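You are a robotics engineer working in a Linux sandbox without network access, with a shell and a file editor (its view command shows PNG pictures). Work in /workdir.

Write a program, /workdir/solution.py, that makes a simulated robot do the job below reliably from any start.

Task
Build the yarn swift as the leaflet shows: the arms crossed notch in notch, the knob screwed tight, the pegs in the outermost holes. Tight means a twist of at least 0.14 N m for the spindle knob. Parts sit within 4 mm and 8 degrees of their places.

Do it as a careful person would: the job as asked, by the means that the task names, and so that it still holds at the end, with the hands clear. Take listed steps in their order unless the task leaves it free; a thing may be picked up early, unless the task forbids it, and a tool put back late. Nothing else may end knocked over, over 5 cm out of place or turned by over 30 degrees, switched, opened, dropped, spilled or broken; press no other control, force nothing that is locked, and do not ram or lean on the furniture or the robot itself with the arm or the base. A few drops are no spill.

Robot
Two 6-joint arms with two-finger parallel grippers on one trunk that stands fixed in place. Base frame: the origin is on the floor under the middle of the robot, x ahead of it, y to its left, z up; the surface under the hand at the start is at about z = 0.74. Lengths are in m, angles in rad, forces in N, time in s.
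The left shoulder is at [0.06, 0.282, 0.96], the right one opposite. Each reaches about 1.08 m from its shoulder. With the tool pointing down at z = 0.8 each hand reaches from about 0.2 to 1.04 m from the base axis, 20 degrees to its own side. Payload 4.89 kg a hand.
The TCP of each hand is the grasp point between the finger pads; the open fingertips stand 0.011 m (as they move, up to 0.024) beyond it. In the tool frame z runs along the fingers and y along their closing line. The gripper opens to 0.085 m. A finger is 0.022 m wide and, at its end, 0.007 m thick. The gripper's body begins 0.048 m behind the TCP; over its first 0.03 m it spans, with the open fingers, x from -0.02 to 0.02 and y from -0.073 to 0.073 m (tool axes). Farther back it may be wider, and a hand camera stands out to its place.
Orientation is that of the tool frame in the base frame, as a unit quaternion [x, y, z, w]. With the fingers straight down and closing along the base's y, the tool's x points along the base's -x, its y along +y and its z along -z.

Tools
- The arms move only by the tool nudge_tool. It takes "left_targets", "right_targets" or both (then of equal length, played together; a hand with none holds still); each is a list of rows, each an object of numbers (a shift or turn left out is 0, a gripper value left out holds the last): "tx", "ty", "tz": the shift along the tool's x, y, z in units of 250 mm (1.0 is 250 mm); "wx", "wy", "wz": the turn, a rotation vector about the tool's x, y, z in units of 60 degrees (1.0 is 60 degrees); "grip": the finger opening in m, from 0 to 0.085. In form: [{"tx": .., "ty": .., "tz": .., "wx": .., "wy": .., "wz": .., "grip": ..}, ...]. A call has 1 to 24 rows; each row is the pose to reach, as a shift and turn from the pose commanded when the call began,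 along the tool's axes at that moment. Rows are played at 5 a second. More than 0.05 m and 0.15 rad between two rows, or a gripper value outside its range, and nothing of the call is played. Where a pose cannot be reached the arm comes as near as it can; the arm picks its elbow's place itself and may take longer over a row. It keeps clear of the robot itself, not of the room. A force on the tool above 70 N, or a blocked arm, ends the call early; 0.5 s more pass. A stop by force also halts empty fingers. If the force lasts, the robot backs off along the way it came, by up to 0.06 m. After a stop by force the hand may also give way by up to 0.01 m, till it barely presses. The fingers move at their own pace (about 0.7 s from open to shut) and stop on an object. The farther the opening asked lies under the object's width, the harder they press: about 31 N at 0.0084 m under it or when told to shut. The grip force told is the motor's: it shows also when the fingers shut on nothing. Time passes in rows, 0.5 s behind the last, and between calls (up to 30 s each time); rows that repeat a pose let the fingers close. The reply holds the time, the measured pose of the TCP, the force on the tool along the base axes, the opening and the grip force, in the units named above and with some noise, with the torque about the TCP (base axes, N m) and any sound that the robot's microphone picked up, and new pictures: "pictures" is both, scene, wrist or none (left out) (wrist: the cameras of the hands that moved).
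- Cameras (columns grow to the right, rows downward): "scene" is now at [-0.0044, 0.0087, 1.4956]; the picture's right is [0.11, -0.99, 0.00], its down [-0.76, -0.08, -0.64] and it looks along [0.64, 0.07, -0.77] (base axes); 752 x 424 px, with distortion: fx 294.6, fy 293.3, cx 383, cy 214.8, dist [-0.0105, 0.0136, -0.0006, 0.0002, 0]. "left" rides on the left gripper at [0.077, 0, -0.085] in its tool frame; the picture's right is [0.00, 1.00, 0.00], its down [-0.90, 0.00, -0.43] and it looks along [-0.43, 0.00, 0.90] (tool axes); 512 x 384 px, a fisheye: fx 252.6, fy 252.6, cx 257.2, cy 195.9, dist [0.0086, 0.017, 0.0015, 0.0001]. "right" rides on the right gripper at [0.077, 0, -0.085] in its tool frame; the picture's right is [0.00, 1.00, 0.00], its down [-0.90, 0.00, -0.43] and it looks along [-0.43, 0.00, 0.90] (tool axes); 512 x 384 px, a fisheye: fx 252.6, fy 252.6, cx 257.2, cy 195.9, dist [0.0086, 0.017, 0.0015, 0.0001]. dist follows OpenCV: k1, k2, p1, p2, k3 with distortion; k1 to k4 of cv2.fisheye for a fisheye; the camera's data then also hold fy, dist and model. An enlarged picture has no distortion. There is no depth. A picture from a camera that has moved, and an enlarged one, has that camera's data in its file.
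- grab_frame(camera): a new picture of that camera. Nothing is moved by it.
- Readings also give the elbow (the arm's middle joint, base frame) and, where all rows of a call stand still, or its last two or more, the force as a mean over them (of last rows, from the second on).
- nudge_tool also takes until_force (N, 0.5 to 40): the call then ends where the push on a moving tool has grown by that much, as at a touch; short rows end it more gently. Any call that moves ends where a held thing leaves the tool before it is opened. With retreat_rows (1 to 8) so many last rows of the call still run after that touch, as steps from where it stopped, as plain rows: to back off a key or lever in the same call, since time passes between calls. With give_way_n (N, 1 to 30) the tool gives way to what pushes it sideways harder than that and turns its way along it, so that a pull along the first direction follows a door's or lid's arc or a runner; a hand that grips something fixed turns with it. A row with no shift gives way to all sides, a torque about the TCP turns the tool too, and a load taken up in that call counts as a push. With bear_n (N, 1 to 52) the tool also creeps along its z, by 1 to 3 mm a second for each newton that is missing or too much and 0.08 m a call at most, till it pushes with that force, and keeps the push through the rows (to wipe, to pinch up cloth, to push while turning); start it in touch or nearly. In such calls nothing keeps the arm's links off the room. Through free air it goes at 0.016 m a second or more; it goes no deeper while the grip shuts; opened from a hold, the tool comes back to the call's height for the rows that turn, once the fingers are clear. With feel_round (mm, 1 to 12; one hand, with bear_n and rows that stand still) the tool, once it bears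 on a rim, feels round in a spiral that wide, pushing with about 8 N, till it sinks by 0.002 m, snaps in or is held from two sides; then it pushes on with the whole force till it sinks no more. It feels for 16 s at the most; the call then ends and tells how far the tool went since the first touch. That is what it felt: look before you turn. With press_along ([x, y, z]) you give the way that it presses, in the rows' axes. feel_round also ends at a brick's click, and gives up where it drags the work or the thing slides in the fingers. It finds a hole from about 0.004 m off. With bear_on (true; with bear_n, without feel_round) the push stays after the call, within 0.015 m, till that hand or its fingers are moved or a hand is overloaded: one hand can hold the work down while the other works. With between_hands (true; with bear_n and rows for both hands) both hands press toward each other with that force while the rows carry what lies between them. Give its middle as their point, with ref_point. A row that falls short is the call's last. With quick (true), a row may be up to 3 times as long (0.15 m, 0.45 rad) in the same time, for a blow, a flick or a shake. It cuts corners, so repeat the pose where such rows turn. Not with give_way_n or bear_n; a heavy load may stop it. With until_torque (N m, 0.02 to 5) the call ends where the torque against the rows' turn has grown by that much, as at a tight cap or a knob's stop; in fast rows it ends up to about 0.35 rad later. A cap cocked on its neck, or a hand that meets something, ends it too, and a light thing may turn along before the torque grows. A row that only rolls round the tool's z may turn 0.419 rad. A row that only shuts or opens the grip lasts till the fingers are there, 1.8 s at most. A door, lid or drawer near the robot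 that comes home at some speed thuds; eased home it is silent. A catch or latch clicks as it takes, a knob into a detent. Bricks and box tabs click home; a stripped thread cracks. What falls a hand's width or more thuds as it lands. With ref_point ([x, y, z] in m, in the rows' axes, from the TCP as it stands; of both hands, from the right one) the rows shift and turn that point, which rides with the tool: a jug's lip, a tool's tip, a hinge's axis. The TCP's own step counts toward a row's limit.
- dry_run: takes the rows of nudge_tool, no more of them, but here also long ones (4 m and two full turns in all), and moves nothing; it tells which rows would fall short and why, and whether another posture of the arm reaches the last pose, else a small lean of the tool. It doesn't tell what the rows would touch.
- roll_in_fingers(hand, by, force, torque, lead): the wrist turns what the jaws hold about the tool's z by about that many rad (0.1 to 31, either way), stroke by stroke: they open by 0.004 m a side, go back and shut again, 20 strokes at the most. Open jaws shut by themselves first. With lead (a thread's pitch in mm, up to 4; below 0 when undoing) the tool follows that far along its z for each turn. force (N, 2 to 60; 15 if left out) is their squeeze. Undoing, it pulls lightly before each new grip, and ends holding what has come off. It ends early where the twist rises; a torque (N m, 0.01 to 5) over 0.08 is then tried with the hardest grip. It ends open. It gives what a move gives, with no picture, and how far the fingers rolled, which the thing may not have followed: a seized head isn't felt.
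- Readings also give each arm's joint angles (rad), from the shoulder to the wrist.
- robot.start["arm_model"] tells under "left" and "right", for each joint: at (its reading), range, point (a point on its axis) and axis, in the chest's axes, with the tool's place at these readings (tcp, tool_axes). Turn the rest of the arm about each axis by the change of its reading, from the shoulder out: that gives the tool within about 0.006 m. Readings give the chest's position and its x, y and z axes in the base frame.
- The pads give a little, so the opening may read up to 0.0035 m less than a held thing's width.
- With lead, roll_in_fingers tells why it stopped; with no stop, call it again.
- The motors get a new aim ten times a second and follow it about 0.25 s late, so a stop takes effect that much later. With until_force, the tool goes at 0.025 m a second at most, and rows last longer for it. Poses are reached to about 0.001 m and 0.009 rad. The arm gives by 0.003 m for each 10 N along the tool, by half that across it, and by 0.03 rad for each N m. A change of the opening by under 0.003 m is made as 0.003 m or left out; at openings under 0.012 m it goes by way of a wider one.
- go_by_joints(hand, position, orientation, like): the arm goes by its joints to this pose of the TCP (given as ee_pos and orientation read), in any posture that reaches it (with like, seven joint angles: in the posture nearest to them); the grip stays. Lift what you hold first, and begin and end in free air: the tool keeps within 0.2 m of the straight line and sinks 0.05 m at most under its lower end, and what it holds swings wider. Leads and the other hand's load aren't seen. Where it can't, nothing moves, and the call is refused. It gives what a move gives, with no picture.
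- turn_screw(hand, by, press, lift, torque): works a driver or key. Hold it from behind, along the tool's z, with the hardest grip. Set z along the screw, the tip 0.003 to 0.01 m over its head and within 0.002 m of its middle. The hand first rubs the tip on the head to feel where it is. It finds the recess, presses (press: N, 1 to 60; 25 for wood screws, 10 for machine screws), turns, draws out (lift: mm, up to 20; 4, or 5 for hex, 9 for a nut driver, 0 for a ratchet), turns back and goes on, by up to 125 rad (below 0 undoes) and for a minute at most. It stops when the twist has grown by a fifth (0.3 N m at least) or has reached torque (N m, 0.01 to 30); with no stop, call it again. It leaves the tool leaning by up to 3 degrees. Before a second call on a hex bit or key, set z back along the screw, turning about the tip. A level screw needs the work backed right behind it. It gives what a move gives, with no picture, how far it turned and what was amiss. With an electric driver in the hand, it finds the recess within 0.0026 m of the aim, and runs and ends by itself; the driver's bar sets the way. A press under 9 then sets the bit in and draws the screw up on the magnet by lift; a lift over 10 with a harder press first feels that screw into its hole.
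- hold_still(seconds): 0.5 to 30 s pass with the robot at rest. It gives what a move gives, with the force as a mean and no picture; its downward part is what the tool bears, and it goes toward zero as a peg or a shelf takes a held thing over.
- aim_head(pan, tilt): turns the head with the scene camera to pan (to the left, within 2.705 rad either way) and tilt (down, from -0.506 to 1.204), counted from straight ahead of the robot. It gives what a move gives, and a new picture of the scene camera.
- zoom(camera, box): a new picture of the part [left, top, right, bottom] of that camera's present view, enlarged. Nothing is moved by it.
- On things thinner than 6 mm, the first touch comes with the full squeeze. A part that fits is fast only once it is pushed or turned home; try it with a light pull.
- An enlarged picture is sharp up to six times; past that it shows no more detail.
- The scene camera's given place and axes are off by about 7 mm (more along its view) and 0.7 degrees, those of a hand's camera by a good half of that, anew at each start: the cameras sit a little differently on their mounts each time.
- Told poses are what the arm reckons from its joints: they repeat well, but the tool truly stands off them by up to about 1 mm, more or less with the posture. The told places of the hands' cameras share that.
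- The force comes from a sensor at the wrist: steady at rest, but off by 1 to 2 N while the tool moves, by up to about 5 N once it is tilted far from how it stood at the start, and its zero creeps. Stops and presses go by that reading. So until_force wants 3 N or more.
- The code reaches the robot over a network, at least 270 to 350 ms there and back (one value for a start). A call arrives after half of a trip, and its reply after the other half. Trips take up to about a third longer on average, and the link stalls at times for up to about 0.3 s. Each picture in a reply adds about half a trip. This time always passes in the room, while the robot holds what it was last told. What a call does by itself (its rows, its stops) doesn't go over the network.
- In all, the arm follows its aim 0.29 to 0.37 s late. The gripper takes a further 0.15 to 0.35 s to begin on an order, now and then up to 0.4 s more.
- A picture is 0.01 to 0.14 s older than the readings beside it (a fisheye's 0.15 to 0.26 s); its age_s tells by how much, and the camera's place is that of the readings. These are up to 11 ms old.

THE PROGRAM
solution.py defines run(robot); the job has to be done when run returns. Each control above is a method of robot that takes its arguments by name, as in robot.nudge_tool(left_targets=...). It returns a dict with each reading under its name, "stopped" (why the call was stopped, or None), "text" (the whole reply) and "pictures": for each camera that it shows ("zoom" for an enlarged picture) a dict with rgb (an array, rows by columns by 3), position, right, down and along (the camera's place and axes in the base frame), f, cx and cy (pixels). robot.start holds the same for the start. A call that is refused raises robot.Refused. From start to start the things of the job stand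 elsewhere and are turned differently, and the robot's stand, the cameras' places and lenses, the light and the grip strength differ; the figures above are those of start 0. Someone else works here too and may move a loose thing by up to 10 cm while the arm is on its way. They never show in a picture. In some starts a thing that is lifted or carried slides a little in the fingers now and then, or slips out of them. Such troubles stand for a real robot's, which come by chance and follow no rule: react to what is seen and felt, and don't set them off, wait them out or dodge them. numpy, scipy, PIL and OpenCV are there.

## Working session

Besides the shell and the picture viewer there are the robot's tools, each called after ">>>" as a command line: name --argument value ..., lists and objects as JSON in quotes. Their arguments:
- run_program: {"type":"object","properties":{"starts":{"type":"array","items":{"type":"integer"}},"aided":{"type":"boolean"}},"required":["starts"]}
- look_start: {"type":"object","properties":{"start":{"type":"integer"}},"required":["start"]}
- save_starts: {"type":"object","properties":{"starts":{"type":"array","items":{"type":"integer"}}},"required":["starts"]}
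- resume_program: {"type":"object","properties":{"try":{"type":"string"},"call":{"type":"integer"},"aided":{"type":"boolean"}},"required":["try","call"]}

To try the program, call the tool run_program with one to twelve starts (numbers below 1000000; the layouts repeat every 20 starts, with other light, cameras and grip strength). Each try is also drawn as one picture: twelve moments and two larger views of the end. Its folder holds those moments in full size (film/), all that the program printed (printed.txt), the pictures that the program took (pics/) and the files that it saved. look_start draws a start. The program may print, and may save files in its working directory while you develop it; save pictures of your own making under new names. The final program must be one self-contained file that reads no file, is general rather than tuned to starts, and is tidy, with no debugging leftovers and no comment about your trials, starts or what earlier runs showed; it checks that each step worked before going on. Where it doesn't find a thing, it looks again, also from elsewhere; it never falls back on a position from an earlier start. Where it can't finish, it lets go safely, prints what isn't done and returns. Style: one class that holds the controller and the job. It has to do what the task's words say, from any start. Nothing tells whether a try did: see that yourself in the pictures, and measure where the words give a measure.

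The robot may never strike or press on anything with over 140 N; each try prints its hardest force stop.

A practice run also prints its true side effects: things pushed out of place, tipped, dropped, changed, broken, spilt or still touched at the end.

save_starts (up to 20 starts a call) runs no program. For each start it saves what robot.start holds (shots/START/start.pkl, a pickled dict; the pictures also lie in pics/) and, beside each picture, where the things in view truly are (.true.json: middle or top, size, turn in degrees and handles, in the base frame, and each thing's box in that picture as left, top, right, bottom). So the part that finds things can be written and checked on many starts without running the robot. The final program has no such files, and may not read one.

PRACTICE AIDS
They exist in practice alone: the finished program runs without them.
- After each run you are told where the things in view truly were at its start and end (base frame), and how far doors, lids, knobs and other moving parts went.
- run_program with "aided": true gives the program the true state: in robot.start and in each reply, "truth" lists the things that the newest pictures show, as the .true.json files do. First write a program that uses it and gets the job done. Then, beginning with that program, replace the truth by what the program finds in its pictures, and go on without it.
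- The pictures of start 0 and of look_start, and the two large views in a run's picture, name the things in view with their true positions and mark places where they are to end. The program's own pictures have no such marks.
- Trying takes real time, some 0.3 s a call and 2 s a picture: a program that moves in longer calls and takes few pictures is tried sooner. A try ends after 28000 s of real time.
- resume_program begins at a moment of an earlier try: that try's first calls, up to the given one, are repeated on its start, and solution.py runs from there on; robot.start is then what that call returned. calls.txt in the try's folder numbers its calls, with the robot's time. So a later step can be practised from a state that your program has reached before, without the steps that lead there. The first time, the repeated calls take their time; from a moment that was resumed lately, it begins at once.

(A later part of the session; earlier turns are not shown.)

```bash
cd /workdir && cat ctl.py
```

```text
from vis import *
#BEGIN
SIDES = {"left": 1, "right": -1}
TOOL_DOWN = np.diag([-1.0, 1.0, -1.0])
CAMERA_MOUNT = frame((0.077, 0, -0.085), Rotation.from_matrix(
    [[0, -0.9027, -0.4302], [1, 0, 0], [0, -0.4302, 0.9027]]).as_matrix())
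WIDE_OPEN = 0.085
WORK_MIDDLE = np.array([0.65, 0.0, 0.74])
FOOT_HEIGHT, SPINDLE_HEIGHT, TRAY_FLOOR, SLEEPER_TOP, TENON = 0.022, 0.114, 0.005, 0.013, 0.016
KNOB_HOME, THREAD_LEAD, TWIST_AIM, TWIST_LEAST = 0.1015, 1.25, 0.2, 0.16
PATCH = 0.14

# hold: the fingertips' height over the part's bottom; level: that bottom's height over the bench once it is put on.
Part = namedtuple("Part", "count width height hold level")
PARTS = {
    "column": Part(1, 0.040, 0.045, 0.022, 0.022),
    "ring": Part(1, 0.048, 0.008, 0.0015, 0.067),
    "lower arm": Part(1, 0.026, 0.018, 0.002, 0.075),
    "upper arm": Part(1, 0.026, 0.018, 0.002, 0.075),
    "collar": Part(1, 0.028, 0.008, 0.0015, 0.093),
    "knob": Part(1, 0.036, 0.024, 0.004, 0.109),
    "peg": Part(4, 0.012, 0.088, 0.060, 0.077),
    "roller": Part(4, 0.032, 0.054, 0.036, 0.099),
}
Loose = namedtuple("Loose", "kind pose support")
Held = namedtuple("Held", "hand kind grip origin")


def pointing_down(yaw=0.0, tilt=0.0, roll=0.0):
    """The tool pointing down; at yaw 0 its camera is on the robot's side, and a tilt points it outward."""
    return turn(yaw * UP) @ turn([roll, -tilt, 0]) @ TOOL_DOWN


def shoulder(hand):
    return np.array([0.06, SIDES[hand] * 0.42, 0.96])


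def reachable(hand, tool):
    """Whether upper arm and forearm span the way to the wrist with a little to spare."""
    wrist = apply(tool, (0, 0, -0.242)) - shoulder(hand)
    azimuth = np.arctan2(wrist[1], wrist[0]) + SIDES[hand] * np.arcsin(0.134 / max(np.hypot(*wrist[:2]), 0.134))
    normal = np.array([-np.sin(azimuth), np.cos(azimuth), 0])
    span = wrist - normal * (normal @ wrist) - 0.1 * unit(np.cross(tool[:3, 2], normal))
    return 0.2 < np.linalg.norm(span) < 0.805


def heading(pose):
    return np.arctan2(pose[1, 0], pose[0, 0])


def wrapped(angle, period=2 * np.pi):
    return (angle + period / 2) % period - period / 2


def step_between(start, goal):
    """The shift and turn, along the start's own axes, that lead to the goal."""
    change = np.linalg.inv(start) @ goal
    return np.r_[change[:3, 3], Rotation.from_matrix(change[:3, :3]).as_rotvec()]


def raised(pose, height):
    return frame(height * UP) @ pose


def leeway(sideways, height, tilt=0.0, yaw=0.0):
    return np.array([sideways, sideways, height, tilt, tilt, yaw])


def fingertip(opening):
    """How far the fingertips stand beyond the TCP."""
    return 0.0243 - 0.058 + np.sqrt(0.058 ** 2 - (opening / 2 - 0.0052) ** 2)


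def gripper_boxes(opening):
    """The hand as boxes (lowest corner, highest corner) in the tool frame."""
    gap, tip = opening / 2, fingertip(opening)
    finger = np.array([[(-0.011, gap, tip - 0.040), (0.011, gap + 0.0075, tip)],
                       [(-0.008, gap, tip - 0.040), (0.008, gap + 0.015, tip - 0.006)],
                       [(-0.020, gap, tip - 0.066), (0.020, gap + 0.031, tip - 0.038)],
                       [(-0.020, 0, -0.090), (0.020, 0.075, tip - 0.065)]])
    return np.vstack([finger, np.sort(finger * [1, -1, 1], axis=1)])


def hand_boxes(opening):
    """The gripper's boxes and one for the wrist with its camera."""
    return np.vstack([gripper_boxes(opening), [[(-0.062, -0.04, -0.2), (0.105, 0.04, -0.074)]]])


def clearance(tool, opening, points):
    """The least distance between the hand and these points."""
    boxes, local = hand_boxes(opening), apply(np.linalg.inv(tool), points)[:, None]
    return np.linalg.norm(np.maximum(np.maximum(boxes[:, 0] - local, local - boxes[:, 1]), 0), axis=2).min()


def corners_of(box):
    return np.stack(np.meshgrid(*np.transpose(box)), -1).reshape(-1, 3)


def filled(box, spacing=0.004):
    axes = [np.linspace(low, high, 2 + int((high - low) / spacing)) for low, high in np.transpose(box)]
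    return np.stack(np.meshgrid(*axes), -1).reshape(-1, 3)


@lru_cache(None)
def surface(kind):
    """Points all over the part, in its own frame."""
    if kind not in SECTIONS:
        return filled([(-ARM_HALF_LENGTH, -ARM_HALF_WIDTH, 0), (ARM_HALF_LENGTH, ARM_HALF_WIDTH, ARM_HEIGHT)], 0.006)
    corners = np.array(SECTIONS[kind]) * MM
    profile = np.vstack([corners, *(line((r0, 0, z0), (r1, 0, z1), 0.005)[0][:, ::2]
                                    for (r0, z0), (r1, z1) in zip(corners, corners[1:]))])
    return np.vstack([circle(radius, height * UP, 0.004)[0] for radius, height in profile])


def body(kind, pose):
    """The points by which a close picture of the part is framed."""
    points = surface(kind)
    return apply(pose, points[np.abs(points[:, 0]) < 0.045] if "arm" in kind else points)


def grasp_pose(kind, pose, yaw, tilt=0.0):
    part, rotation = PARTS[kind], pointing_down(yaw, tilt)
    pivot = pose[:3, 3] + (part.hold + 0.014) * UP
    return frame(pivot + rotation @ [-0.035 * ("arm" in kind), 0, 0.014 - fingertip(part.width)], rotation)


def mask_out(shot, points, margin=1.5 * MM):
    """Marks the hull of these points as not to be used in the picture."""
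    hull = cv2.convexHull(np.clip(project(shot, points), -3000, 3000).round().astype(np.int32))
    cv2.fillPoly(shot.free, [hull], 0)
    cv2.polylines(shot.free, [hull], True, 0, 1 + int(2 * margin * shot.focal[0] / 0.11))


def make_shot(picture, camera):
    rgb = picture["rgb"]
    centre = np.array([picture["cx"], picture["cy"]])
    bend = np.array(picture["dist"]) if picture.get("model") == "fisheye" else None
    free = np.zeros(rgb.shape[:2], np.uint8)
    free[3:-3, 3:-3] = 1
    if bend is not None:
        rows, columns = np.indices(free.shape)
        free[np.hypot(columns - centre[0], rows - centre[1]) > 1.1 * picture["f"]] = 0
    focal = np.array([picture["f"], picture.get("fy", picture["f"])])
    return Shot(rgb, *edge_maps(rgb), free, camera, focal, centre, bend)


def picture_axes(picture):
    return Rotation.from_matrix(np.array([picture[key] for key in ("right", "down", "along")]).T).as_matrix()


def best_of(sightings):
    return max(sightings, key=lambda seen: seen.support)


def apart(first, second):
    """The distance between two points along the bench."""
    return np.hypot(*(first - second)[:2])


class SwiftBuilder:
    def __init__(self, robot):
        self.robot = robot
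        self.troubles = (RuntimeError, robot.Refused)
        self.reading = dict(robot.start)
        self.offset = {hand: np.zeros(3) for hand in SIDES}
        self.aim = {hand: self.tool(hand) for hand in SIDES}
        self.mount = {hand: CAMERA_MOUNT for hand in SIDES}
        self.hand = "right"
        self.held = None
        self.foot = WORK_MIDDLE
        self.cross = -np.pi / 2
        self.skyline = SPINDLE_HEIGHT
        self.loose = []
        self.wanted = {kind: part.count for kind, part in PARTS.items()}
        self.fixtures = np.zeros((0, 3))

    # ---- moving

    def call(self, control, **arguments):
        reply = getattr(self.robot, control)(**arguments)
        self.reading.update(reply)
        return reply

    def tool(self, hand):
        rotation = Rotation.from_quat(self.reading[hand + "_orientation"]).as_matrix()
        return frame(self.reading[hand + "_ee_pos"] + self.offset[hand], rotation)

    def opening(self, hand):
        return self.reading[hand + "_gripper_width"]

    def play(self, hand, steps, grip=None, **options):
        """Plays rows (shifts and turns along the tool's axes); True if they ended at the touch that was asked for."""
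        rows = [dict(zip(("tx", "ty", "tz", "wx", "wy", "wz"), np.r_[step[:3] / 0.25, step[3:] * 3 / np.pi].tolist()))
                for step in steps]
        if grip is not None:
            rows = [dict(row, grip=float(grip)) for row in rows]
        stopped = self.call("nudge_tool", **{hand + "_targets": rows}, **options)["stopped"]
        aim, tool = self.aim[hand] @ frame(steps[-1][:3], turn(steps[-1][3:])), self.tool(hand)
        touched = stopped is not None and "as much as was asked" in stopped
        if touched:
            way = unit(aim[:3, 3] - self.aim[hand][:3, 3])
            aim[:3, 3] += way * (way @ (tool[:3, 3] - aim[:3, 3]))
        lag = step_between(aim, tool)
        if stopped and not touched or np.linalg.norm(lag[:3]) > 0.005 or np.linalg.norm(lag[3:]) > 0.02:
            note("resync", lag * 1e3, tool[:3, 3] * 1e3)
            aim = tool
        self.aim[hand] = aim
        if stopped and not touched:
            raise RuntimeError(stopped)
        if self.held and not self.holding():
            raise RuntimeError("the %s left the fingers" % self.held.kind)
        return touched

    def move(self, hand, goal, grip=None):
        step = step_between(self.aim[hand], goal)
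        count = int(np.ceil(1.5 * max(np.linalg.norm(step[:3]) / 0.045, np.linalg.norm(step[3:]) / 0.14, 0.1)))
        if count > 23:
            self.move(hand, self.aim[hand] @ frame(step[:3] / 2, turn(step[3:] / 2)), grip)
            self.move(hand, goal, grip)
            return
        share = np.append(np.arange(1, count + 1) / count, 1)
        self.play(hand, (share ** 2 * (3 - 2 * share))[:, None] * step, grip)
        if np.linalg.norm(self.tool(hand)[:3, 3] - goal[:3, 3]) > 0.01:
            raise RuntimeError("the %s arm fell short of a pose" % hand)
        self.aim[hand][:3, 3] += 0.5 * (self.tool(hand)[:3, 3] - self.aim[hand][:3, 3])

    def overhead(self, tool, held=None):
        """The tool pose, raised if need be so that the hand and what it holds clear everything on the bench."""
        points = [corners_of(box) for box in hand_boxes(0.01)]
        if held:
            points.append(apply(held.grip, surface(held.kind)))
        return raised(tool, max(self.foot[2] + self.skyline + 0.012 - apply(tool, np.vstack(points))[:, 2].min(), 0))

    def rise(self, hand):
        over = self.overhead(self.aim[hand], self.held)
        if over[2, 3] > self.aim[hand][2, 3] + 2 * MM:
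            self.move(hand, over)

    def travel(self, hand, goal, grip=None):
        self.rise(hand)
        over = self.overhead(goal, self.held)
        self.move(hand, over, grip)
        if over[2, 3] > goal[2, 3]:
            self.move(hand, goal)

    def view_from(self, hand, goal):
        """Goes with open fingers to this pose, or as near to it as the arm reaches."""
        inward = unit((shoulder(hand) - goal[:3, 3]) * [1, 1, 0])
        poses = [frame(way * inward) @ goal for way in np.arange(0, 0.3, 0.01)]
        self.travel(hand, next((pose for pose in poses if reachable(hand, self.overhead(pose))), goal), WIDE_OPEN)

    def lower(self, hand, depth, slow_first=0.0, slow_last=0.005):
        """Lowers the hand by depth or to a touch, slowly over the first and the last stretch; True if it touched."""
        slow_first, slow_last = min(slow_first, depth / 2), min(slow_last, depth / 2)
        marks = np.unique(np.r_[np.arange(MM, slow_first, MM), np.linspace(slow_first, depth - slow_last, 5)[1:],
                                depth - np.arange(0, slow_last, MM)])
        return self.play(hand, marks[:, None] * np.r_[-self.aim[hand][2, :3], 0, 0, 0], until_force=5.0)

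    def set_grip(self, hand, opening):
        self.play(hand, np.zeros((2, 6)), opening)

    def park(self, hand):
        goal = frame(self.foot + [-0.05, SIDES[hand] * 0.4, 0.28], pointing_down())
        if np.linalg.norm(step_between(self.aim[hand], goal)) > 0.03:
            self.travel(hand, goal)

    def take_over(self, hand):
        """Makes this the working hand, with the other one out of its way."""
        self.park("left" if hand == "right" else "right")
        self.hand = hand
        return hand

    def hand_for(self, point):
        """The hand on the point's side of the foot; in the middle the working hand will do."""
        side = point[1] - self.foot[1]
        return self.take_over(self.hand if abs(side) < 0.1 else "left" if side > 0 else "right")

    # ---- looking

    def look(self, hand, at=None, margin=0.01):
        """A picture from a hand's camera: the whole view, or enlarged around the points at."""
        if at is None:
            picture = self.call("grab_frame", camera=hand)["pictures"][hand]
        else:
            lens = self.robot.start["pictures"][hand]
            camera = self.tool(hand) @ self.mount[hand]
            pixels = project(Shot(*[None] * 4, camera, lens["f"], [lens["cx"], lens["cy"]], lens["dist"]), at)
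            border = margin * lens["f"] / np.linalg.norm(at - camera[:3, 3], axis=1).min()
            middle, half = (pixels.min(0) + pixels.max(0)) / 2, max(np.ptp(pixels, axis=0).max() / 2 + border, 45)
            box = np.clip(np.r_[middle - half, middle + half], 0, lens["rgb"].shape[1::-1] * 2)
            picture = self.call("zoom", camera=hand, box=[int(side) for side in box])["pictures"]["zoom"]
        tool = frame(self.tool(hand)[:3, 3], picture_axes(picture) @ CAMERA_MOUNT[:3, :3].T)
        shot = make_shot(picture, tool @ self.mount[hand])
        for box in gripper_boxes(self.opening(hand)):
            mask_out(shot, apply(tool, corners_of(box)))
        return shot

    def spot_foot(self, picture):
        shot = make_shot(picture, frame(picture["position"], picture_axes(picture)))
        seen = search(shot, "foot", frame(WORK_MIDDLE), 0.35, leeway(0.3, 0.002), 4)[0]
        note("spot", seen)
        if seen.support > 0.45:
            self.foot = seen.pose[:3, 3]
        return seen.support > 0.45

    def find_foot(self):
        """Finds the foot roughly with the head's camera, if need be with the hands aside and the head turned."""
        if self.spot_foot(self.call("grab_frame", camera="scene")["pictures"]["scene"]):
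            return
        for hand in SIDES:
            self.move(hand, frame((0.5, SIDES[hand] * 0.55, 1.1), pointing_down()))
        for pan, tilt in ((0, 0.9), (0.3, 0.8), (-0.3, 0.8), (0, 1.1)):
            if self.spot_foot(self.call("aim_head", pan=pan, tilt=tilt)["pictures"]["scene"]):
                return
        raise RuntimeError("the foot is not to be seen")

    def calibrate(self, hand):
        """Finds how the hand's camera sits on its mount from several views of the foot; gives the foot's place."""
        views = [(0, 0, 0, 0), (0, -0.4, 0, 0.015), (0, 0.45, 0, -0.015), (1.4, 0, 0, 0.03),
                 (0, 0, 0.35, 0), (0, 0, -0.35, 0), (-1.4, 0, 0, -0.03)]
        marks = np.array([FOOT_HEIGHT * UP, SPINDLE_HEIGHT * UP])
        spread, shots, foot, mount = leeway(0.02, 0.02, 0.02), [], self.foot, self.mount[hand]
        self.take_over(hand)
        azimuth = np.arctan2(*(foot - shoulder(hand))[1::-1])
        for yaw, tilt, roll, aside in views:
            rotations = [pointing_down(azimuth + yaw, share * tilt, share * roll) for share in (1, 0.7, 0.4, 0)]
            poses = [frame(foot + marks[1] - rotation @ [0.015, aside, 0.055], rotation) for rotation in rotations]
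< truncated lines 328-467 >
...self, hand, kind, end):
        """The least tilt of the hand on the part with which the arm reaches the part's place."""
        _, target, mouth = self.target(kind, end)
        over = frame(apply(target, mouth) + [0.015, 0, 0.02])
        for tilt in np.arange(0, 0.65, 0.1) if PARTS[kind].hold > 0.02 else ():
            tool = grasp_pose(kind, over, 0, tilt)
            if reachable(hand, self.overhead(tool, Held(hand, kind, np.linalg.inv(tool) @ over, over))):
                return tilt
        return 0.0

    def grasp_yaw(self, hand, thing, tilt):
        """The turn of the hand that leaves it the most room round the thing."""
        kind, pose, _ = thing
        if "arm" in kind:
            return -np.pi / 2 + wrapped(heading(pose) + np.pi / 2, np.pi)
        others = np.vstack([self.fixtures, apply(frame(self.foot), surface("foot")),
                            *(apply(other.pose, surface(other.kind)) for other in self.loose if other is not thing)])
        others = others[np.argsort(np.linalg.norm(others[:, :2] - pose[:2, 3], axis=1))[:8000]]

        def merit(yaw):
            tool = grasp_pose(kind, pose, yaw, tilt)
            room = clearance(tool, PARTS[kind].width + 0.012, others)
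            return min(room, 0.012) - 0.001 * abs(yaw) + reachable(hand, raised(tool, 0.15))

        yaw = max(np.radians(np.arange(-110, 111, 5)), key=merit)
        note("room", kind, np.degrees(yaw), tilt, (merit(yaw) - 1) * 1e3)
        return yaw

    def pick(self, thing, end):
        kind, part, hand = thing.kind, PARTS[thing.kind], self.hand_for(thing.pose[:3, 3])
        tilt = self.grasp_tilt(hand, kind, end)
        yaw, above = self.grasp_yaw(hand, thing, tilt), part.height - part.hold + 0.012 * tilt
        self.travel(hand, raised(grasp_pose(kind, thing.pose, yaw, tilt), above + 0.03), part.width + 0.012)
        found = search(self.look(hand, body(kind, thing.pose)), kind, thing.pose, 0.008,
                       leeway(0.005, 0.003, 0, 0.03 * ("arm" in kind)))[0]
        note("pick", kind, found, (found.pose[:3, 3] - thing.pose[:3, 3]) * 1e3)
        if found.support < 0.45:
            raise RuntimeError("the %s is not where it was" % kind)
        if "arm" in kind:
            yaw += wrapped(heading(found.pose) - yaw, np.pi)
        grasp = grasp_pose(kind, found.pose, yaw, tilt)
        self.move(hand, raised(grasp, above + 0.004))
        if self.lower(hand, self.aim[hand][2, 3] - grasp[2, 3]) and self.tool(hand)[2, 3] > grasp[2, 3] + 0.002:
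            raise RuntimeError("the fingers met something beside the %s" % kind)
        self.set_grip(hand, 0)
        note("gripped", self.opening(hand), self.reading[hand + "_ft_force"], step_between(grasp, self.tool(hand)) * 1e3)
        self.held = Held(hand, kind, np.linalg.inv(self.tool(hand)) @ found.pose, found.pose)
        if not self.holding():
            raise RuntimeError("the fingers did not shut on the %s" % kind)

    def release(self):
        hand, kind = self.held[:2]
        self.held = None
        self.set_grip(hand, min(max(PARTS[kind].width, self.opening(hand)) + 0.012, WIDE_OPEN))
        self.rise(hand)

    def let_go(self):
        """Sets a part that is still in the hand down where it came from, and lifts the hand clear."""
        if self.held and self.holding():
            hand, _, grip, origin = self.held
            try:
                self.travel(hand, raised(origin, 0.025) @ np.linalg.inv(grip))
                self.lower(hand, 0.027, slow_first=0.012)
            except self.troubles as trouble:
                print("While setting the %s down: %s" % (self.held.kind, trouble))
        if self.held:
            self.release()
        self.rise(self.hand)

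    # ---- putting in place

    def seat(self, kind, end=0):
        """Where the part belongs; end counts the ends of the cross, from that of the lower arm on the right."""
        quarter = end if PARTS[kind].count > 1 else kind == "upper arm"
        pose = frame(self.foot + PARTS[kind].level * UP, turn((self.cross + quarter * np.pi / 2) * UP))
        return pose @ frame((ARM_HOLES[-1] * (PARTS[kind].count > 1), 0, 0))

    def target(self, kind, end):
        """What the part goes onto or into: its kind, its pose, and the point of it where the part enters."""
        if kind == "peg":
            return "arm end", raised(self.seat(kind, end), TENON), np.zeros(3)
        if kind == "roller":
            return "peg", self.seat("peg", end), PARTS["peg"].height * UP
        return "tip", frame(self.foot + SPINDLE_HEIGHT * UP), np.zeros(3)

    def holding_at(self, point):
        """The tool pose that holds the part upright at point, and an arm along its seat."""
        _, kind, grip, _ = self.held
        yaw = heading(self.seat(kind)) if "arm" in kind else 0.0
        rotation = pointing_down(yaw)
        rotation = Rotation.align_vectors([UP], [rotation @ grip[:3, 2]])[0].as_matrix() @ rotation
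        if "arm" in kind:
            rotation = turn(wrapped(yaw - heading(rotation @ grip[:3, :3]), np.pi) * UP) @ rotation
        return frame(point - rotation @ grip[:3, 3], rotation)

    def check_grip(self, shot):
        """Finds how the part sits in the fingers now, where it may have slid or swung."""
        hand, kind, grip, _ = self.held
        tool = shot.camera @ np.linalg.inv(self.mount[hand])
        spread = leeway(0.003, 0.003, 0.04, 0.02 * ("arm" in kind))
        found = search(shot, kind, tool @ grip, 0.006, spread)[0]
        if found.support < 0.7:
            found = best_of([found, *(search(shot, kind, tool @ frame((0, 0, slide), turn([0, swing, 0])) @ grip, 0.012, spread, 2)[0]
                                      for slide in (0, 0.005, 0.01) for swing in np.linspace(-0.24, 0.24, 7))])
        if kind in SECTIONS:
            upright = search(shot, kind, tool @ grip, 0.006, leeway(0.002, 0.002, 0.003))[0]
            note("  free", kind, found, "unswung", upright)
            found = upright if upright.support > found.support - 0.12 else found
        note("in hand", kind, found, "change", step_between(grip, np.linalg.inv(tool) @ found.pose) * 1e3, "open", self.opening(hand))
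        if found.support < 0.4:
            raise RuntimeError("the %s is not seen clearly in the hand" % kind)
        self.held = self.held._replace(grip=np.linalg.inv(tool) @ found.pose)
        mask_out(shot, outline(shot, kind, found.pose)[0])

    def take_aim(self, end):
        """Holds the part beside its target and sights both in one picture; gives the point where it enters."""
        hand, kind = self.held[:2]
        target_kind, target, mouth = self.target(kind, end)
        aside = self.seat(kind)[:3, 1] * 0.03 if "arm" in kind else [0.006 + PARTS[kind].width * 0.3, 0, 0]
        self.travel(hand, self.holding_at(apply(target, mouth) + 0.02 * UP + aside))
        shot = self.look(hand, np.vstack([body(kind, self.tool(hand) @ self.held.grip), apply(target, mouth)]), 0.018)
        self.check_grip(shot)
        found = search(shot, target_kind, target, 0.008,
                       leeway(0.004, 0.0003, 0.02 * (target_kind == "peg"), 0.02 * (target_kind == "arm end")))[0]
        note("target", target_kind, found, (apply(found.pose, mouth) - apply(target, mouth)) * 1e3)
        if found.support < 0.45:
            raise RuntimeError("the place for the %s is not where it was" % kind)
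        if target_kind != "tip":
            self.cross += wrapped(np.arctan2(*(found.pose[:3, 3] - self.foot)[1::-1]) - heading(target))
        elif kind == "upper arm":
            lower = fit(shot, "lower arm", self.seat("lower arm"), leeway(0.001, 0.001, 0.01, 0.05))
            note("lower", lower)
            self.cross = heading(lower.pose) if lower.support > 0.4 else self.cross
        return apply(found.pose, mouth)

    def insert(self, end):
        hand, kind = self.held[:2]
        for _ in range(3):
            point, level = self.take_aim(end) + 0.003 * UP, self.seat(kind, end)[2, 3]
            self.move(hand, self.holding_at(point))
            self.lower(hand, point[2] - level + (MM if PARTS[kind].count > 1 else 3 * MM), 0.008, 0.007)
            short = apply(self.tool(hand), self.held.grip[:3, 3])[2] - level
            note("inserted", short * 1e3, self.reading[hand + "_ft_force"], self.reading[hand + "_torque"])
            if short < (0.0025 if kind == "knob" or "arm" in kind else 0.01):
                return
        raise RuntimeError("the %s does not go home" % kind)

    def sight_on(self, kind, seat):
        """The part as a picture shows it in this place or a little above it; None if it isn't there."""
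        hand = self.hand
        if apart(self.aim[hand][:3, 3], seat[:3, 3]) > 0.05 or self.aim[hand][2, 3] > seat[2, 3] + 0.16:
            self.view_from(hand, frame(seat[:3, 3] + (PARTS[kind].height + 0.05) * UP, pointing_down()))
        shot = self.look(hand, body(kind, seat), 0.015)
        spread = leeway(0.001, 0.003, 0.02, 0.05) if "arm" in kind else leeway(0.002, 0.003, 0.02)
        found = best_of(search(shot, kind, raised(seat, rise), 0.004, spread)[0] for rise in (0, 0.005, 0.01))
        note("sits", kind, found, (found.pose[:3, 3] - seat[:3, 3]) * 1e3)
        return Loose(kind, *found) if found.support > 0.45 else None

    def sits(self, thing, seat):
        return thing is not None and abs(thing.pose[2, 3] - seat[2, 3]) < 0.003

    def find_swift(self):
        """Looks again where the foot stands and how the cross is turned."""
        hand = self.look_down_on(self.foot)
        shot = self.look(hand)
        found = search(shot, "foot", frame(self.foot), 0.13, leeway(0.1, 0.0003))[0]
        note("foot", found)
        if found.support > 0.35 and apart(found.pose[:3, 3], self.foot) > 0.002:
            self.foot = found.pose[:3, 3]
        if not self.wanted["lower arm"]:
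            kind, period = ("lower arm", np.pi) if self.wanted["upper arm"] else ("upper arm", np.pi / 2)
            seat = self.seat(kind)
            found = best_of(fit(shot, kind, seat @ frame(rotation=turn(yaw * UP)), leeway(0.002, 0.002, 0, 0.05))
                            for yaw in np.radians(np.arange(-90, 90, 2)))
            note("cross", found)
            if found.support > 0.45:
                self.cross += wrapped(heading(found.pose) - heading(seat), period)

    def put_on(self, kind, end=0):
        there = None
        for _ in range(5):
            taken = None
            try:
                taken = there or self.locate(kind)
                self.pick(taken, end)
                self.insert(end)
                self.release()
            except self.troubles as trouble:
                print("Trouble with the %s: %s" % (kind, trouble))
                note("TROUBLE")
                self.let_go()
                self.survey(self.aim[self.hand][:3, 3], "arm" in kind)
                self.find_swift()
            there = self.sight_on(kind, self.seat(kind, end))
            if there:
                self.forget(taken)
            if self.sits(there, self.seat(kind, end)):
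                self.cross = heading(there.pose) if kind == "lower arm" else self.cross
                self.wanted[kind] -= 1
                return
        raise RuntimeError("the %s could not be put on" % kind)

    def twist(self, hand):
        """Twists the knob on by hand, little by little; gives the greatest twist that it stood."""
        rest, greatest = self.reading[hand + "_torque"][2], 0.0
        self.set_grip(hand, 0)
        for _ in range(12):
            self.play(hand, np.outer([0.01, 0.02, 0.02, 0.02], [0, 0, 0, 0, 0, 1]))
            greatest = max(greatest, self.reading[hand + "_torque"][2] - rest)
            note("twist", self.reading[hand + "_torque"][2] - rest)
            if greatest >= TWIST_AIM:
                break
        self.set_grip(hand, PARTS["knob"].width + 0.012)
        return greatest

    def tighten(self):
        hand, part = self.hand, PARTS["knob"]
        for _ in range(6):
            self.travel(hand, raised(grasp_pose("knob", self.seat("knob"), 0), 0.04), part.width + 0.012)
            shot = self.look(hand, body("knob", self.seat("knob")), 0.015)
            knob = best_of(fit(shot, "knob", frame(self.foot + level * UP), leeway(0.002, 0.002, 0.02))
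                           for level in np.linspace(KNOB_HOME, part.level, 4))
            note("knob", knob)
            if knob.support < 0.45:
                raise RuntimeError("the knob is not on the spindle")
            grasp = grasp_pose("knob", knob.pose, 0)
            self.move(hand, raised(grasp, 0.025))
            self.lower(hand, 0.025)
            for _ in range(3):
                reply = self.call("roll_in_fingers", hand=hand, by=24.0, force=15.0, torque=TWIST_AIM, lead=THREAD_LEAD)
                self.aim[hand] = self.tool(hand)
                level = knob.pose[2, 3] + self.aim[hand][2, 3] - grasp[2, 3] - self.foot[2]
                note("rolled", level * 1e3, reply["stopped"])
                if reply["stopped"] or level < KNOB_HOME - MM:
                    break
            tight = self.twist(hand) >= TWIST_LEAST
            self.rise(hand)
            home = frame(self.foot + KNOB_HOME * UP)
            if tight and self.sits(self.sight_on("knob", home), home):
                return
        raise RuntimeError("the knob does not get tight")

    # ---- the job

    def prepare(self):
        for attempt in range(3):
            try:
                self.get_bearings()
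                break
            except RuntimeError as trouble:
                if attempt == 2:
                    raise
                print("Looking again: %s" % trouble)
        self.take_stock()

    def put_on_ends(self, kind):
        self.find_swift()
        across = SIDES[self.hand] * np.array([0.3 * np.sign(self.foot[1]), 1, 0])
        for end in sorted(range(4), key=lambda end: -across @ self.seat(kind, end)[:3, 3]):
            self.put_on(kind, end)
            self.skyline = PARTS["peg"].level + PARTS["peg"].height

    def build(self):
        steps = [("finding the parts", self.prepare)]
        steps += [(kind, partial(self.put_on, kind)) for kind, part in PARTS.items() if part.count == 1]
        steps += [("tightening the knob", self.tighten)]
        steps += [(kind + "s", partial(self.put_on_ends, kind)) for kind in ("peg", "roller")]
        try:
            while steps:
                steps[0][1]()
                steps.pop(0)
        except (*self.troubles, LookupError) as trouble:
            print("Stopped: %s. Not done: %s." % (trouble, ", ".join(name for name, _ in steps)))
        else:
            print("The swift is built.")
        for finish in (self.let_go, *(partial(self.park, hand) for hand in SIDES)):
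            try:
                finish()
            except self.troubles as trouble:
                print("While clearing the hands: %s" % trouble)


def run(robot):
    SwiftBuilder(robot).build()
#END
def note(*a): pass
```

```bash
cd /workdir && cat shim.py build.py rp.py x1.py x2.py pc.py t7.py t9.py collect.py t10.py t11.py dbg.py kin.py; ls runs runs/010*
```

```text
# ---- development recorder
import pickle as _pickle, time as _time
np.set_printoptions(precision=2, suppress=True, linewidth=170)
_count = [0]
def note(*a):
    def f(x):
        if isinstance(x, Sighting):
            return "<%s ax %s h %.1f s %.2f>" % (x.pose[:3, 3] * 1e3, x.pose[:2, 2] * 1e3, np.degrees(heading(x.pose)), x.support)
        return x
    print("#%d" % _count[0], *map(f, a))
class _Recorder:
    def __init__(self, robot):
        self._robot, self.start, self.Refused = robot, robot.start, robot.Refused
        self.log = [("start", {}, self._slim(robot.start))]
    def _slim(self, r):
        r = dict(r)
        r["pictures"] = {k: {a: b for a, b in p.items() if a != "rgb"} for k, p in r.get("pictures", {}).items()}
        return r
    def __getattr__(self, name):
        def call(**k):
            try:
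                r = getattr(self._robot, name)(**k)
            except self.Refused as e:
                note("REFUSED", name, e); self.log.append((name, k, str(e))); raise
            _count[0] += 1
            self.log.append((name, k, self._slim(r)))
            extra = [l for l in r["text"].split("\n") if not l.startswith(("time_s", "left_", "right_", "chest", "head pan", "left joints", "right joints"))]
            extra = [l for l in extra if "f, cx and cy of its own" not in l and "changed by as much as was asked" not in l and l.strip() and not l.startswith("taken")]
            if extra: note("TEXT", name, " | ".join(extra))
            return r
        return call
_run = run
def run(robot):
    rec = _Recorder(robot); t = _time.time()
    try:
        _run(rec)
    finally:
        _pickle.dump(rec.log, open("log.pkl", "wb"))
        print("real", round(_time.time() - t), "cpu", round(_time.process_time()))
import sys,re
v=open('vis.py').read(); c=open('ctl.py').read().split('#BEGIN\n')[1].split('#END')[0]
s=v+'\n\n'+c+open('shim.py').read()
if len(sys.argv)>1: s+=open(sys.argv[1]).read()
open('solution.py','w').write(s)
"""replay a recorded run offline and draw the fits:  rp.py RUN [call numbers]"""
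import sys, pickle, importlib.util, glob, numpy as np, cv2
from PIL import Image
import dbg
def load(run):
    log=pickle.load(open(run+'/log.pkl','rb'))
    ids=sorted({f.split('/')[-1].split('_')[0] for f in glob.glob(run+'/pics/*.png')},key=int); j=0
    for i,(n,k,r) in enumerate(log):
        if isinstance(r,dict) and r['pictures']: r['_id']=ids[j] if j<len(ids) else None; j+=1
    return log
def fill(run,i,r):
    for k,p in r['pictures'].items():
        f=glob.glob(f'{run}/pics/{r["_id"]}_{k}.png')
        if f: p['rgb']=np.array(Image.open(f[0]).convert('RGB'))
    return r
class End(BaseException): pass
class Fake:
    class Refused(Exception): pass
    def __init__(s,run,last=10**9):
        s.run=run; s.log=load(run); s.i=0; s.last=last; s.start=fill(run,0,s.log[0][2])
    def __getattr__(s,name):
        def f(**k):
            s.i+=1
            if s.i>=len(s.log) or s.i>s.last: raise End
            n,kk,r=s.log[s.i]
            if n!=name: print('DIVERGED',s.i,n,name); raise End
            if isinstance(r,str): raise s.Refused(r)
            return fill(s.run,s.i,r)
        return f
def module(path):
    spec=importlib.util.spec_from_file_location('sol',path); m=importlib.util.module_from_spec(spec); spec.loader.exec_module(m); return m
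def replay(run,calls,code=None,quiet=True):
    m=module(code or run+'/solution.py'); rob=Fake(run,max(calls)); out=[]
    if quiet: m.note=lambda *a:None
    orig=m.search
    def search(shot,kind,*a,**k):
        r=orig(shot,kind,*a,**k)
        if rob.i in calls: out.append(dict(i=rob.i,shot=shot._replace(free=shot.free.copy()),kind=kind,args=a,found=r))
        return r
    m.search=search
    try: m._run(rob)
    except End: pass
    return m,out
if __name__=='__main__':
    run=glob.glob('runs/%s*'%sys.argv[1])[0]; calls=set(map(int,sys.argv[2:]))
    m,out=replay(run,calls)
    dbg.outline=m.outline
    ims=[]
    for o in out:
        im=dbg.overlay(o['shot'],[(o['kind'],f.pose) for f in o['found'][:1]]).copy()
        cv2.putText(im,'%d %s %s'%(o['i'],o['kind'],[round(f.support,2) for f in o['found'][:3]]),(5,18),0,.55,(255,255,0),2); ims.append(im)
    dbg.sheet(ims,'tmp/a.png',min(4,len(ims)))
    pickle.dump([dict(o,shot=tuple(o['shot']),found=[tuple(f) for f in o['found']]) for o in out],open('tmp/out.pkl','wb'))
def run(robot):
    rec=_Recorder(robot); b=SwiftBuilder(rec); h="right"
    print(rec.start["text"])
    b.set_grip(h,0)
    for k in range(30):
        try: b.play(h,np.array([[0,0,0,0,0,0.01],[0,0,0,0,0,0.02],[0,0,0,0,0,0.02],[0,0,0,0,0,0.02]]))
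        except RuntimeError as e: print(e)
        print(k,round(heading(b.tool(h)),3),b.reading[h+"_torque"],b.reading[h+"_ft_force"],b.reading[h+"_ee_pos"])
    b.set_grip(h,0.05)
    print(b.call("hold_still",seconds=1)["text"])
def run(robot):
    rec=_Recorder(robot); b=SwiftBuilder(rec); t=_time.time()
    try:
        b.prepare()
    finally:
        _pickle.dump(rec.log, open("log.pkl", "wb"))
        print("real", round(_time.time() - t), "cpu", round(_time.process_time()))
"""pc.py RUN cols scale calls... : sheet of the pictures of these calls"""
import sys,rp,glob,mont
run=glob.glob('runs/%s'%sys.argv[1])[0]; log=rp.load(run)
fs=[f for i in map(int,sys.argv[4:]) for k in log[i][2]['pictures'] for f in glob.glob(f"{run}/pics/{log[i][2]['_id']}_{k}.png")]
mont.mont(fs,'tmp/a.png',int(sys.argv[2]),float(sys.argv[3]))
import pickle,sys,numpy as np
np.set_printoptions(precision=2,suppress=True,linewidth=200)
log=pickle.load(open('runs/%s/log.pkl'%sys.argv[1],'rb'))
h=sys.argv[2]
for i in map(int,sys.argv[3:]):
    n,k,r=log[i]
    rows=k.get(h+'_targets')
    print(i,n,{a:b for a,b in k.items() if 'targets' not in a}, 'rows',len(rows) if rows else None, 'last', np.array([rows[-1][a]*250 for a in ('tx','ty','tz')]) if rows else None)
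    print('   t',r.get('time_s'),'pos',np.array(r[h+'_ee_pos'])*1e3,'F',r[h+'_ft_force'],'T',r[h+'_torque'],'stop',r['stopped'])
import rp,sys
m=rp.module('solution.py'); rob=rp.Fake(sys.argv[1])
try: m._run(rob)
except rp.End: print('end at',rob.i)
"""collect the search calls of check_grip / take_aim / pick / sight_on from runs"""
import rp,sys,pickle,inspect,numpy as np,io,contextlib
from multiprocessing import Pool
def one(run):
    m=rp.module(run+'/solution.py'); rob=rp.Fake(run); out=[]; m.note=lambda *a:None
    orig=m.search; seen=set()
    def search(shot,kind,prior,radius,spread,*a):
        r=orig(shot,kind,prior,radius,spread,*a)
        fs=[f.function for f in inspect.stack(0)[1:3]]
        who=fs[1] if fs[0].startswith('<') else fs[0]
        if (rob.i,who,kind) not in seen and who in('check_grip','take_aim','pick','sits','sight_on','find_swift','calibrate'):
            seen.add((rob.i,who,kind))
            out.append(dict(run=run[5:],i=rob.i,who=who,kind=kind,prior=prior,radius=radius,spread=spread,rgb=shot.rgb,free=shot.free.copy(),cam=(shot.camera,shot.focal,shot.centre,shot.bend),found=tuple(r[0])))
        return r
    m.search=search
    with contextlib.redirect_stdout(io.StringIO()):
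        try: m._run(rob)
        except rp.End: pass
    return out
if __name__=='__main__':
    with Pool(4) as p: res=sum(p.map(one,sys.argv[2:]),[])
    pickle.dump(res,open(sys.argv[1],'wb')); print(len(res))
import pickle,numpy as np,cv2
from vis import *
import vis
np.set_printoptions(precision=2,suppress=True,linewidth=200)
D=pickle.load(open('tmp/c1.pkl','rb'))
def mk(d): return Shot(d['rgb'],*edge_maps(d['rgb']),d['free'],*d['cam'])
rows=[]
for d in D:
    if d['who']=='check_grip' and d['kind'] in('peg','roller','column','collar','knob'):
        s=mk(d); L=cv2.GaussianBlur(cv2.cvtColor(d['rgb'].astype(np.float32)/255,cv2.COLOR_RGB2Lab)[...,0],(0,0),.9)
        f=search(s,d['kind'],d['prior'],0.003,np.array([.001,.001,.0001,.001,.001,0]))[0]
        p,t,n,c=match(s,d['kind'],f.pose,2); miss=((t-project(s,p))*n).sum(1)
        v=sample(L,t[:,None]+np.array([-2.5,2.5])[:,None]*n[:,None])
        ok=c>.6
        dl=v[:,0]-v[:,1]
        b=(miss*dl*ok).sum()/(dl*dl*ok).sum()*50
        rows.append(np.c_[miss,v,np.full(len(miss),d['kind']=='peg')][ok])
        if d['kind']=='peg': print(d['run'],d['i'],'f',int(s.focal[0]),'pos',(d['prior'][:2,3]*1e3).round(),'bias/50L %.2f'%b,'mean|dL| %.0f'%np.abs(dl[ok]).mean(),'sup %.2f'%f.support,(f.pose[:3,3]-d['prior'][:3,3])*1e3)
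R=np.vstack(rows); dl=R[:,1]-R[:,2]; m=R[:,0]*np.sign(dl); hi=R[:,1:3].max(1)
for lo in range(0,80,10):
    for h0,h1 in((0,60),(60,85),(85,101)):
        k=(abs(dl)>=lo)&(abs(dl)<lo+10)&(hi>=h0)&(hi<h1)
        if k.sum()>30: print(lo,h0,k.sum(),'%.2f'%np.median(m[k]),end=' | ')
    print()
import pickle,numpy as np,cv2,dbg
from vis import *
np.set_printoptions(precision=2,suppress=True,linewidth=200)
D=pickle.load(open('tmp/c1.pkl','rb'))
def mk(d): return Shot(d['rgb'],*edge_maps(d['rgb']),d['free'],*d['cam'])
ims=[]
for d in D:
    if (d['run'],d['i'],d['who']) in(('010_start3',228,'check_grip'),('009_start0',222,'check_grip')):
        s=mk(d)
        for pose in (d['prior'],d['found'][0]):
            px=project(s,outline(s,'peg',d['prior'])[0]); x0,y0=(px.min(0)-12).astype(int); x1,y1=(px.max(0)+12).astype(int)
            ims.append(dbg.overlay(s,[('peg',pose)],4)[4*y0:4*y1,4*x0:4*x1])
dbg.sheet(ims,'tmp/a.png',4)
from vis import *
import vis
def overlay(shot, items, k=1):
    im=shot.rgb.copy(); im[shot.free==0]=(im[shot.free==0]*0.6+[0,0,90]).astype(np.uint8)
    im=cv2.resize(im,None,fx=k,fy=k,interpolation=cv2.INTER_CUBIC)
    for kind,pose in items:
        p,t=outline(shot,kind,pose); px,n,u=image_edges(shot,p,t); o,c=nearest_edges(shot,px,n,1.5)
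        for q,a,b,us in zip(px,o,c,u):
            if not us: continue
            x,y=((q+.5)*k-.5).round().astype(int)
            im[max(y,0):y+1+(k>1),max(x,0):x+1+(k>1)]=(0,255,0) if abs(a)<1 and b>.4 else (255,0,255)
    return im
def sheet(ims,out,cols,scale=1):
    h=max(i.shape[0] for i in ims);w=max(i.shape[1] for i in ims)
    M=np.zeros((h*((len(ims)+cols-1)//cols),w*cols,3),np.uint8)
    for k,i in enumerate(ims): M[h*(k//cols):h*(k//cols)+i.shape[0],w*(k%cols):w*(k%cols)+i.shape[1]]=i
    if scale!=1: M=cv2.resize(M,None,fx=scale,fy=scale,interpolation=cv2.INTER_AREA)
    cv2.imwrite(out,M[...,::-1])
def plain(pic):
    A=Rotation.from_matrix(np.array([pic['right'],pic['down'],pic['along']]).T).as_matrix()
    return Shot(pic['rgb'],*edge_maps(pic['rgb']),np.ones(pic['rgb'].shape[:2],np.uint8),frame(pic['position'],A),np.array([pic['f'],pic.get('fy',pic['f'])]),np.array([pic['cx'],pic['cy']]),np.array(pic['dist']) if pic.get('model')=='fisheye' else None)
import pickle
from ctl import *
np.set_printoptions(precision=3,suppress=True,linewidth=170)
st=pickle.load(open('shots/8/start.pkl','rb'))
M=st['arm_model']
if __name__=='__main__':
    for k,v in M['right'].items(): print(k,v)
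    print(st['right_joint angles'],st['chest position'],st['chest axes'])
    for k in range(20):
        s=pickle.load(open(f'shots/{k}/start.pkl','rb')); print(k,s['chest position'],end='; ')
runs:
002_start0
003_start0
004_start0
005_start0
006_start1
007_start1
008_start15
008_start2
008_start7
008_start8
009_start0
009_start15
009_start7
009_start8
010_start10
010_start16
010_start17
010_start3
010_start5
010_start9

runs/010_start10:
calls.txt
film
film.png
log.pkl
pics
printed.txt
solution.py

runs/010_start16:
calls.txt
film
film.png
log.pkl
pics
printed.txt
solution.py

runs/010_start17:
calls.txt
film
film.png
log.pkl
pics
printed.txt
solution.py

runs/010_start3:
calls.txt
film
film.png
log.pkl
pics
printed.txt
solution.py

runs/010_start5:
calls.txt
film
film.png
log.pkl
pics
printed.txt
solution.py

runs/010_start9:
calls.txt
film
film.png
log.pkl
pics
printed.txt
solution.py
```

```bash
cd /workdir && sed -n 320,470p ctl.py
```

```text
                 (0, 0, 0.35, 0), (0, 0, -0.35, 0), (-1.4, 0, 0, -0.03)]
        marks = np.array([FOOT_HEIGHT * UP, SPINDLE_HEIGHT * UP])
        spread, shots, foot, mount = leeway(0.02, 0.02, 0.02), [], self.foot, self.mount[hand]
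        self.take_over(hand)
        azimuth = np.arctan2(*(foot - shoulder(hand))[1::-1])
        for yaw, tilt, roll, aside in views:
            rotations = [pointing_down(azimuth + yaw, share * tilt, share * roll) for share in (1, 0.7, 0.4, 0)]
            poses = [frame(foot + marks[1] - rotation @ [0.015, aside, 0.055], rotation) for rotation in rotations]
            self.view_from(hand, next((pose for pose in poses if reachable(hand, pose)), poses[-1]))
            shots.append(self.look(hand, apply(frame(foot), surface("foot")), 0.012 if shots else 0.03))
            if len(shots) == 1:
                first = best_of(search(shots[0], "foot", frame(foot + rise * UP), 0.06, spread)[0]
                                for rise in np.linspace(-0.014, 0.014, 5))
                if first.support < 0.45:
                    raise RuntimeError("the foot is not where it was seen")
                foot = first.pose[:3, 3]
        tools = [shot.camera @ np.linalg.inv(mount) for shot in shots]

        def misses(values, seen):
            errors = [apply(tool @ stepped(CAMERA_MOUNT, values[:6]), points) - values[6:] - marks
                      for tool, points in zip(tools, seen)]
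            return np.r_[np.ravel(errors) / (0.3 * MM), values[:6] / np.repeat([0.005, 0.008], 3)]

        for radius, rises in ((0.015, (-0.006, 0, 0.006)), (0.003, (0,))):
            sighted = []
            for tool, shot in zip(tools, shots):
                shot = shot._replace(camera=tool @ mount)
                found = best_of(search(shot, "foot", frame(foot + rise * UP), radius, spread, 2)[0] for rise in rises)
                sighted.append(apply(np.linalg.inv(shot.camera) @ found.pose, marks))
            solved = least_squares(misses, np.r_[np.zeros(6), foot], loss="soft_l1", x_scale=MM, args=(sighted,))
            mount, foot = stepped(CAMERA_MOUNT, solved.x[:6]), solved.x[6:]
        worst = np.abs(solved.fun[:-6]).reshape(len(views), -1).max(1) * 0.3 * MM
        note("mount", solved.x * 1e3, worst * 1e3)
        if np.sum(worst > MM) > 1:
            raise RuntimeError("the views of the foot don't agree")
        self.mount[hand] = mount
        return foot

    def get_bearings(self):
        """Finds the foot, calibrates both hand cameras on it and makes both arms reckon alike."""
        self.find_foot()
        self.foot = self.calibrate("right")
        foot = self.calibrate("left")
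        if np.linalg.norm(self.foot - foot) > 0.004:
            self.foot = foot
        self.offset["left"] = self.offset["left"] + self.foot - foot
        self.aim["left"][:3, 3] += self.foot - foot

    def look_down_on(self, point):
        hand = self.hand_for(point)
        self.view_from(hand, frame((point[0] + 0.017, point[1], self.foot[2] + 0.255), pointing_down()))
        return hand

    def known(self, kinds, pose):
        return next((thing for thing in self.loose
                     if thing.kind in kinds and apart(thing.pose[:3, 3], pose[:3, 3]) < 0.006), None)

    def find_arms(self, hand, centre):
        shot, kinds, seen = self.look(hand), ("lower arm", "upper arm"), []
        for pose in arms_by_holes(shot, centre + (SLEEPER_TOP + ARM_HEIGHT) * UP):
            pose = fit(shot, "upper arm", pose, leeway(0.004, 0.004, 0, 0.03), windows=(2, 1.5)).pose
            if apart(pose[:3, 3], self.foot) < 0.05 or any(apart(pose[:3, 3], arm.pose[:3, 3]) < 0.02 for arm in seen):
                continue
            arm = self.known(kinds, pose)
            if not arm or abs(wrapped(heading(arm.pose) - heading(pose), np.pi)) > 0.02:
                close = self.look(hand, body("upper arm", pose), 0.015)
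                arm = best_of(Loose(kind, *search(close, kind, pose, 0.004, leeway(0.003, 0.002, 0, 0.01))[0])
                              for kind in kinds)
                note("arm", arm.kind, Sighting(*arm[1:]))
            if arm.support > 0.5:
                seen.append(arm)
        return seen

    def find_turned(self, hand, centre):
        shot = self.look(hand, centre + corners_of([(-PATCH, -PATCH, 0), (PATCH, PATCH, 0)]), 0.015)
        hints = [Loose(kind, *hint) for kind, count in self.wanted.items() if count and kind in SECTIONS
                 for hint in search(shot, kind, frame(centre + TRAY_FLOOR * UP), PATCH, leeway(1, 0.004), count + 4)
                 if hint.support > 0.42 and apart(hint.pose[:3, 3], self.foot) > 0.085]
        seen = []
        for kind, pose, support in sorted(hints, key=lambda hint: (not self.known([hint.kind], hint.pose), -hint.support)):
            thing, points = self.known([kind], pose), body(kind, pose)
            if not thing and sample(shot.free, project(shot, points)[None], cv2.INTER_NEAREST).mean() > 0.4:
                thing = Loose(kind, *search(self.look(hand, points), kind, pose, 0.004, leeway(0.004, 0.004))[0])
                note("  checked", kind, round(support, 2), Sighting(*thing[1:]))
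            if thing and thing.support > 0.55 and not any(thing is other for other in seen):
                seen.append(thing)
                mask_out(shot, points)
        return seen

    def survey(self, point, arms):
        """Looks over the bench around point for loose parts, with or without the arms; gives those it sees."""
        centre = np.r_[point[:2], self.foot[2]]
        hand = self.look_down_on(centre)
        seen = self.find_turned(hand, centre) + (self.find_arms(hand, centre) if arms else [])
        self.loose = seen + [thing for thing in self.loose
                             if all(apart(thing.pose[:3, 3], other.pose[:3, 3]) > 0.015 for other in seen)]
        return seen

    def patches(self):
        """Places from which the bench around the foot is seen piece by piece, those beside it first."""
        rows = ((-0.06, (0.34, -0.34)), (-0.18, (0,)), (-0.06, (-0.2, -0.5, 0.2, 0.5)),
                (-0.2, (0.48, 0.25, -0.25, -0.48)), (0.06, (-0.48, -0.25, 0, 0.25, 0.48)))
        return [self.foot + [x, y, 0] for x, ys in rows for y in ys]

    def missing(self):
        return [kind for kind, count in self.wanted.items() if sum(thing.kind == kind for thing in self.loose) < count]

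    def take_stock(self):
        for point in self.patches():
            if self.missing():
                self.survey(point, abs(point[1] - self.foot[1]) < 0.3 and any("arm" in kind for kind in self.missing()))
        note("stock", self.missing(), *("\n  %s %s %.2f" % (t.kind, t.pose[:3, 3] * 1e3, t.support) for t in self.loose))
        self.mark_trays()

    def mark_trays(self):
        """Notes the racks, each known by its pair of pegs, and the rims of the trays that they stand in."""
        for first, second in combinations([thing.pose[:3, 3] for thing in self.loose if thing.kind == "peg"], 2):
            if abs(apart(first, second) - 0.09) < 0.005:
                middle, along = (first + second) / 2, first - second
                rack = frame((*middle[:2], self.foot[2]), turn(np.arctan2(along[1], along[0]) * UP))
                boxes = [[(-0.08, -0.015, 0), (0.08, 0.015, 0.024)]]
                for side in (-1, 1):
                    boxes += [np.sort([(side * 0.115, -0.15, 0), (side * 0.12, 0.15, 0.023)], 0),
                              np.sort([(-0.12, side * 0.145, 0), (0.12, side * 0.15, 0.023)], 0)]
                self.fixtures = np.vstack([self.fixtures, *(apply(rack, filled(box)) for box in boxes)])

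    def forget(self, thing):
        self.loose = [other for other in self.loose if other is not thing]

    def locate(self, kind):
        """A loose part of this kind, seen just now; it is sought where it was, and then all over the bench."""
        here = self.aim[self.hand][:3, 3].copy()
        known = sorted((thing for thing in self.loose if thing.kind == kind),
                       key=lambda thing: -SIDES[self.hand] * thing.pose[1, 3])
        places = [thing.pose[:3, 3] for thing in known] or [here]
        for point in places + sorted(self.patches(), key=lambda point: apart(point, places[0])):
            seen = [thing for thing in self.survey(point, "arm" in kind) if thing.kind == kind]
            if seen:
                return min(seen, key=lambda thing: apart(thing.pose[:3, 3], point))
            self.loose = [thing for thing in self.loose if thing.kind != kind or apart(thing.pose[:3, 3], point) > 0.01]
        raise LookupError("no loose %s is to be seen" % kind)

    # ---- picking up and letting go

    def holding(self):
        return abs(self.opening(self.held.hand) + 0.0015 - PARTS[self.held.kind].width) < 0.0045

    def grasp_tilt(self, hand, kind, end):
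        """The least tilt of the hand on the part with which the arm reaches the part's place."""
        _, target, mouth = self.target(kind, end)
        over = frame(apply(target, mouth) + [0.015, 0, 0.02])
```

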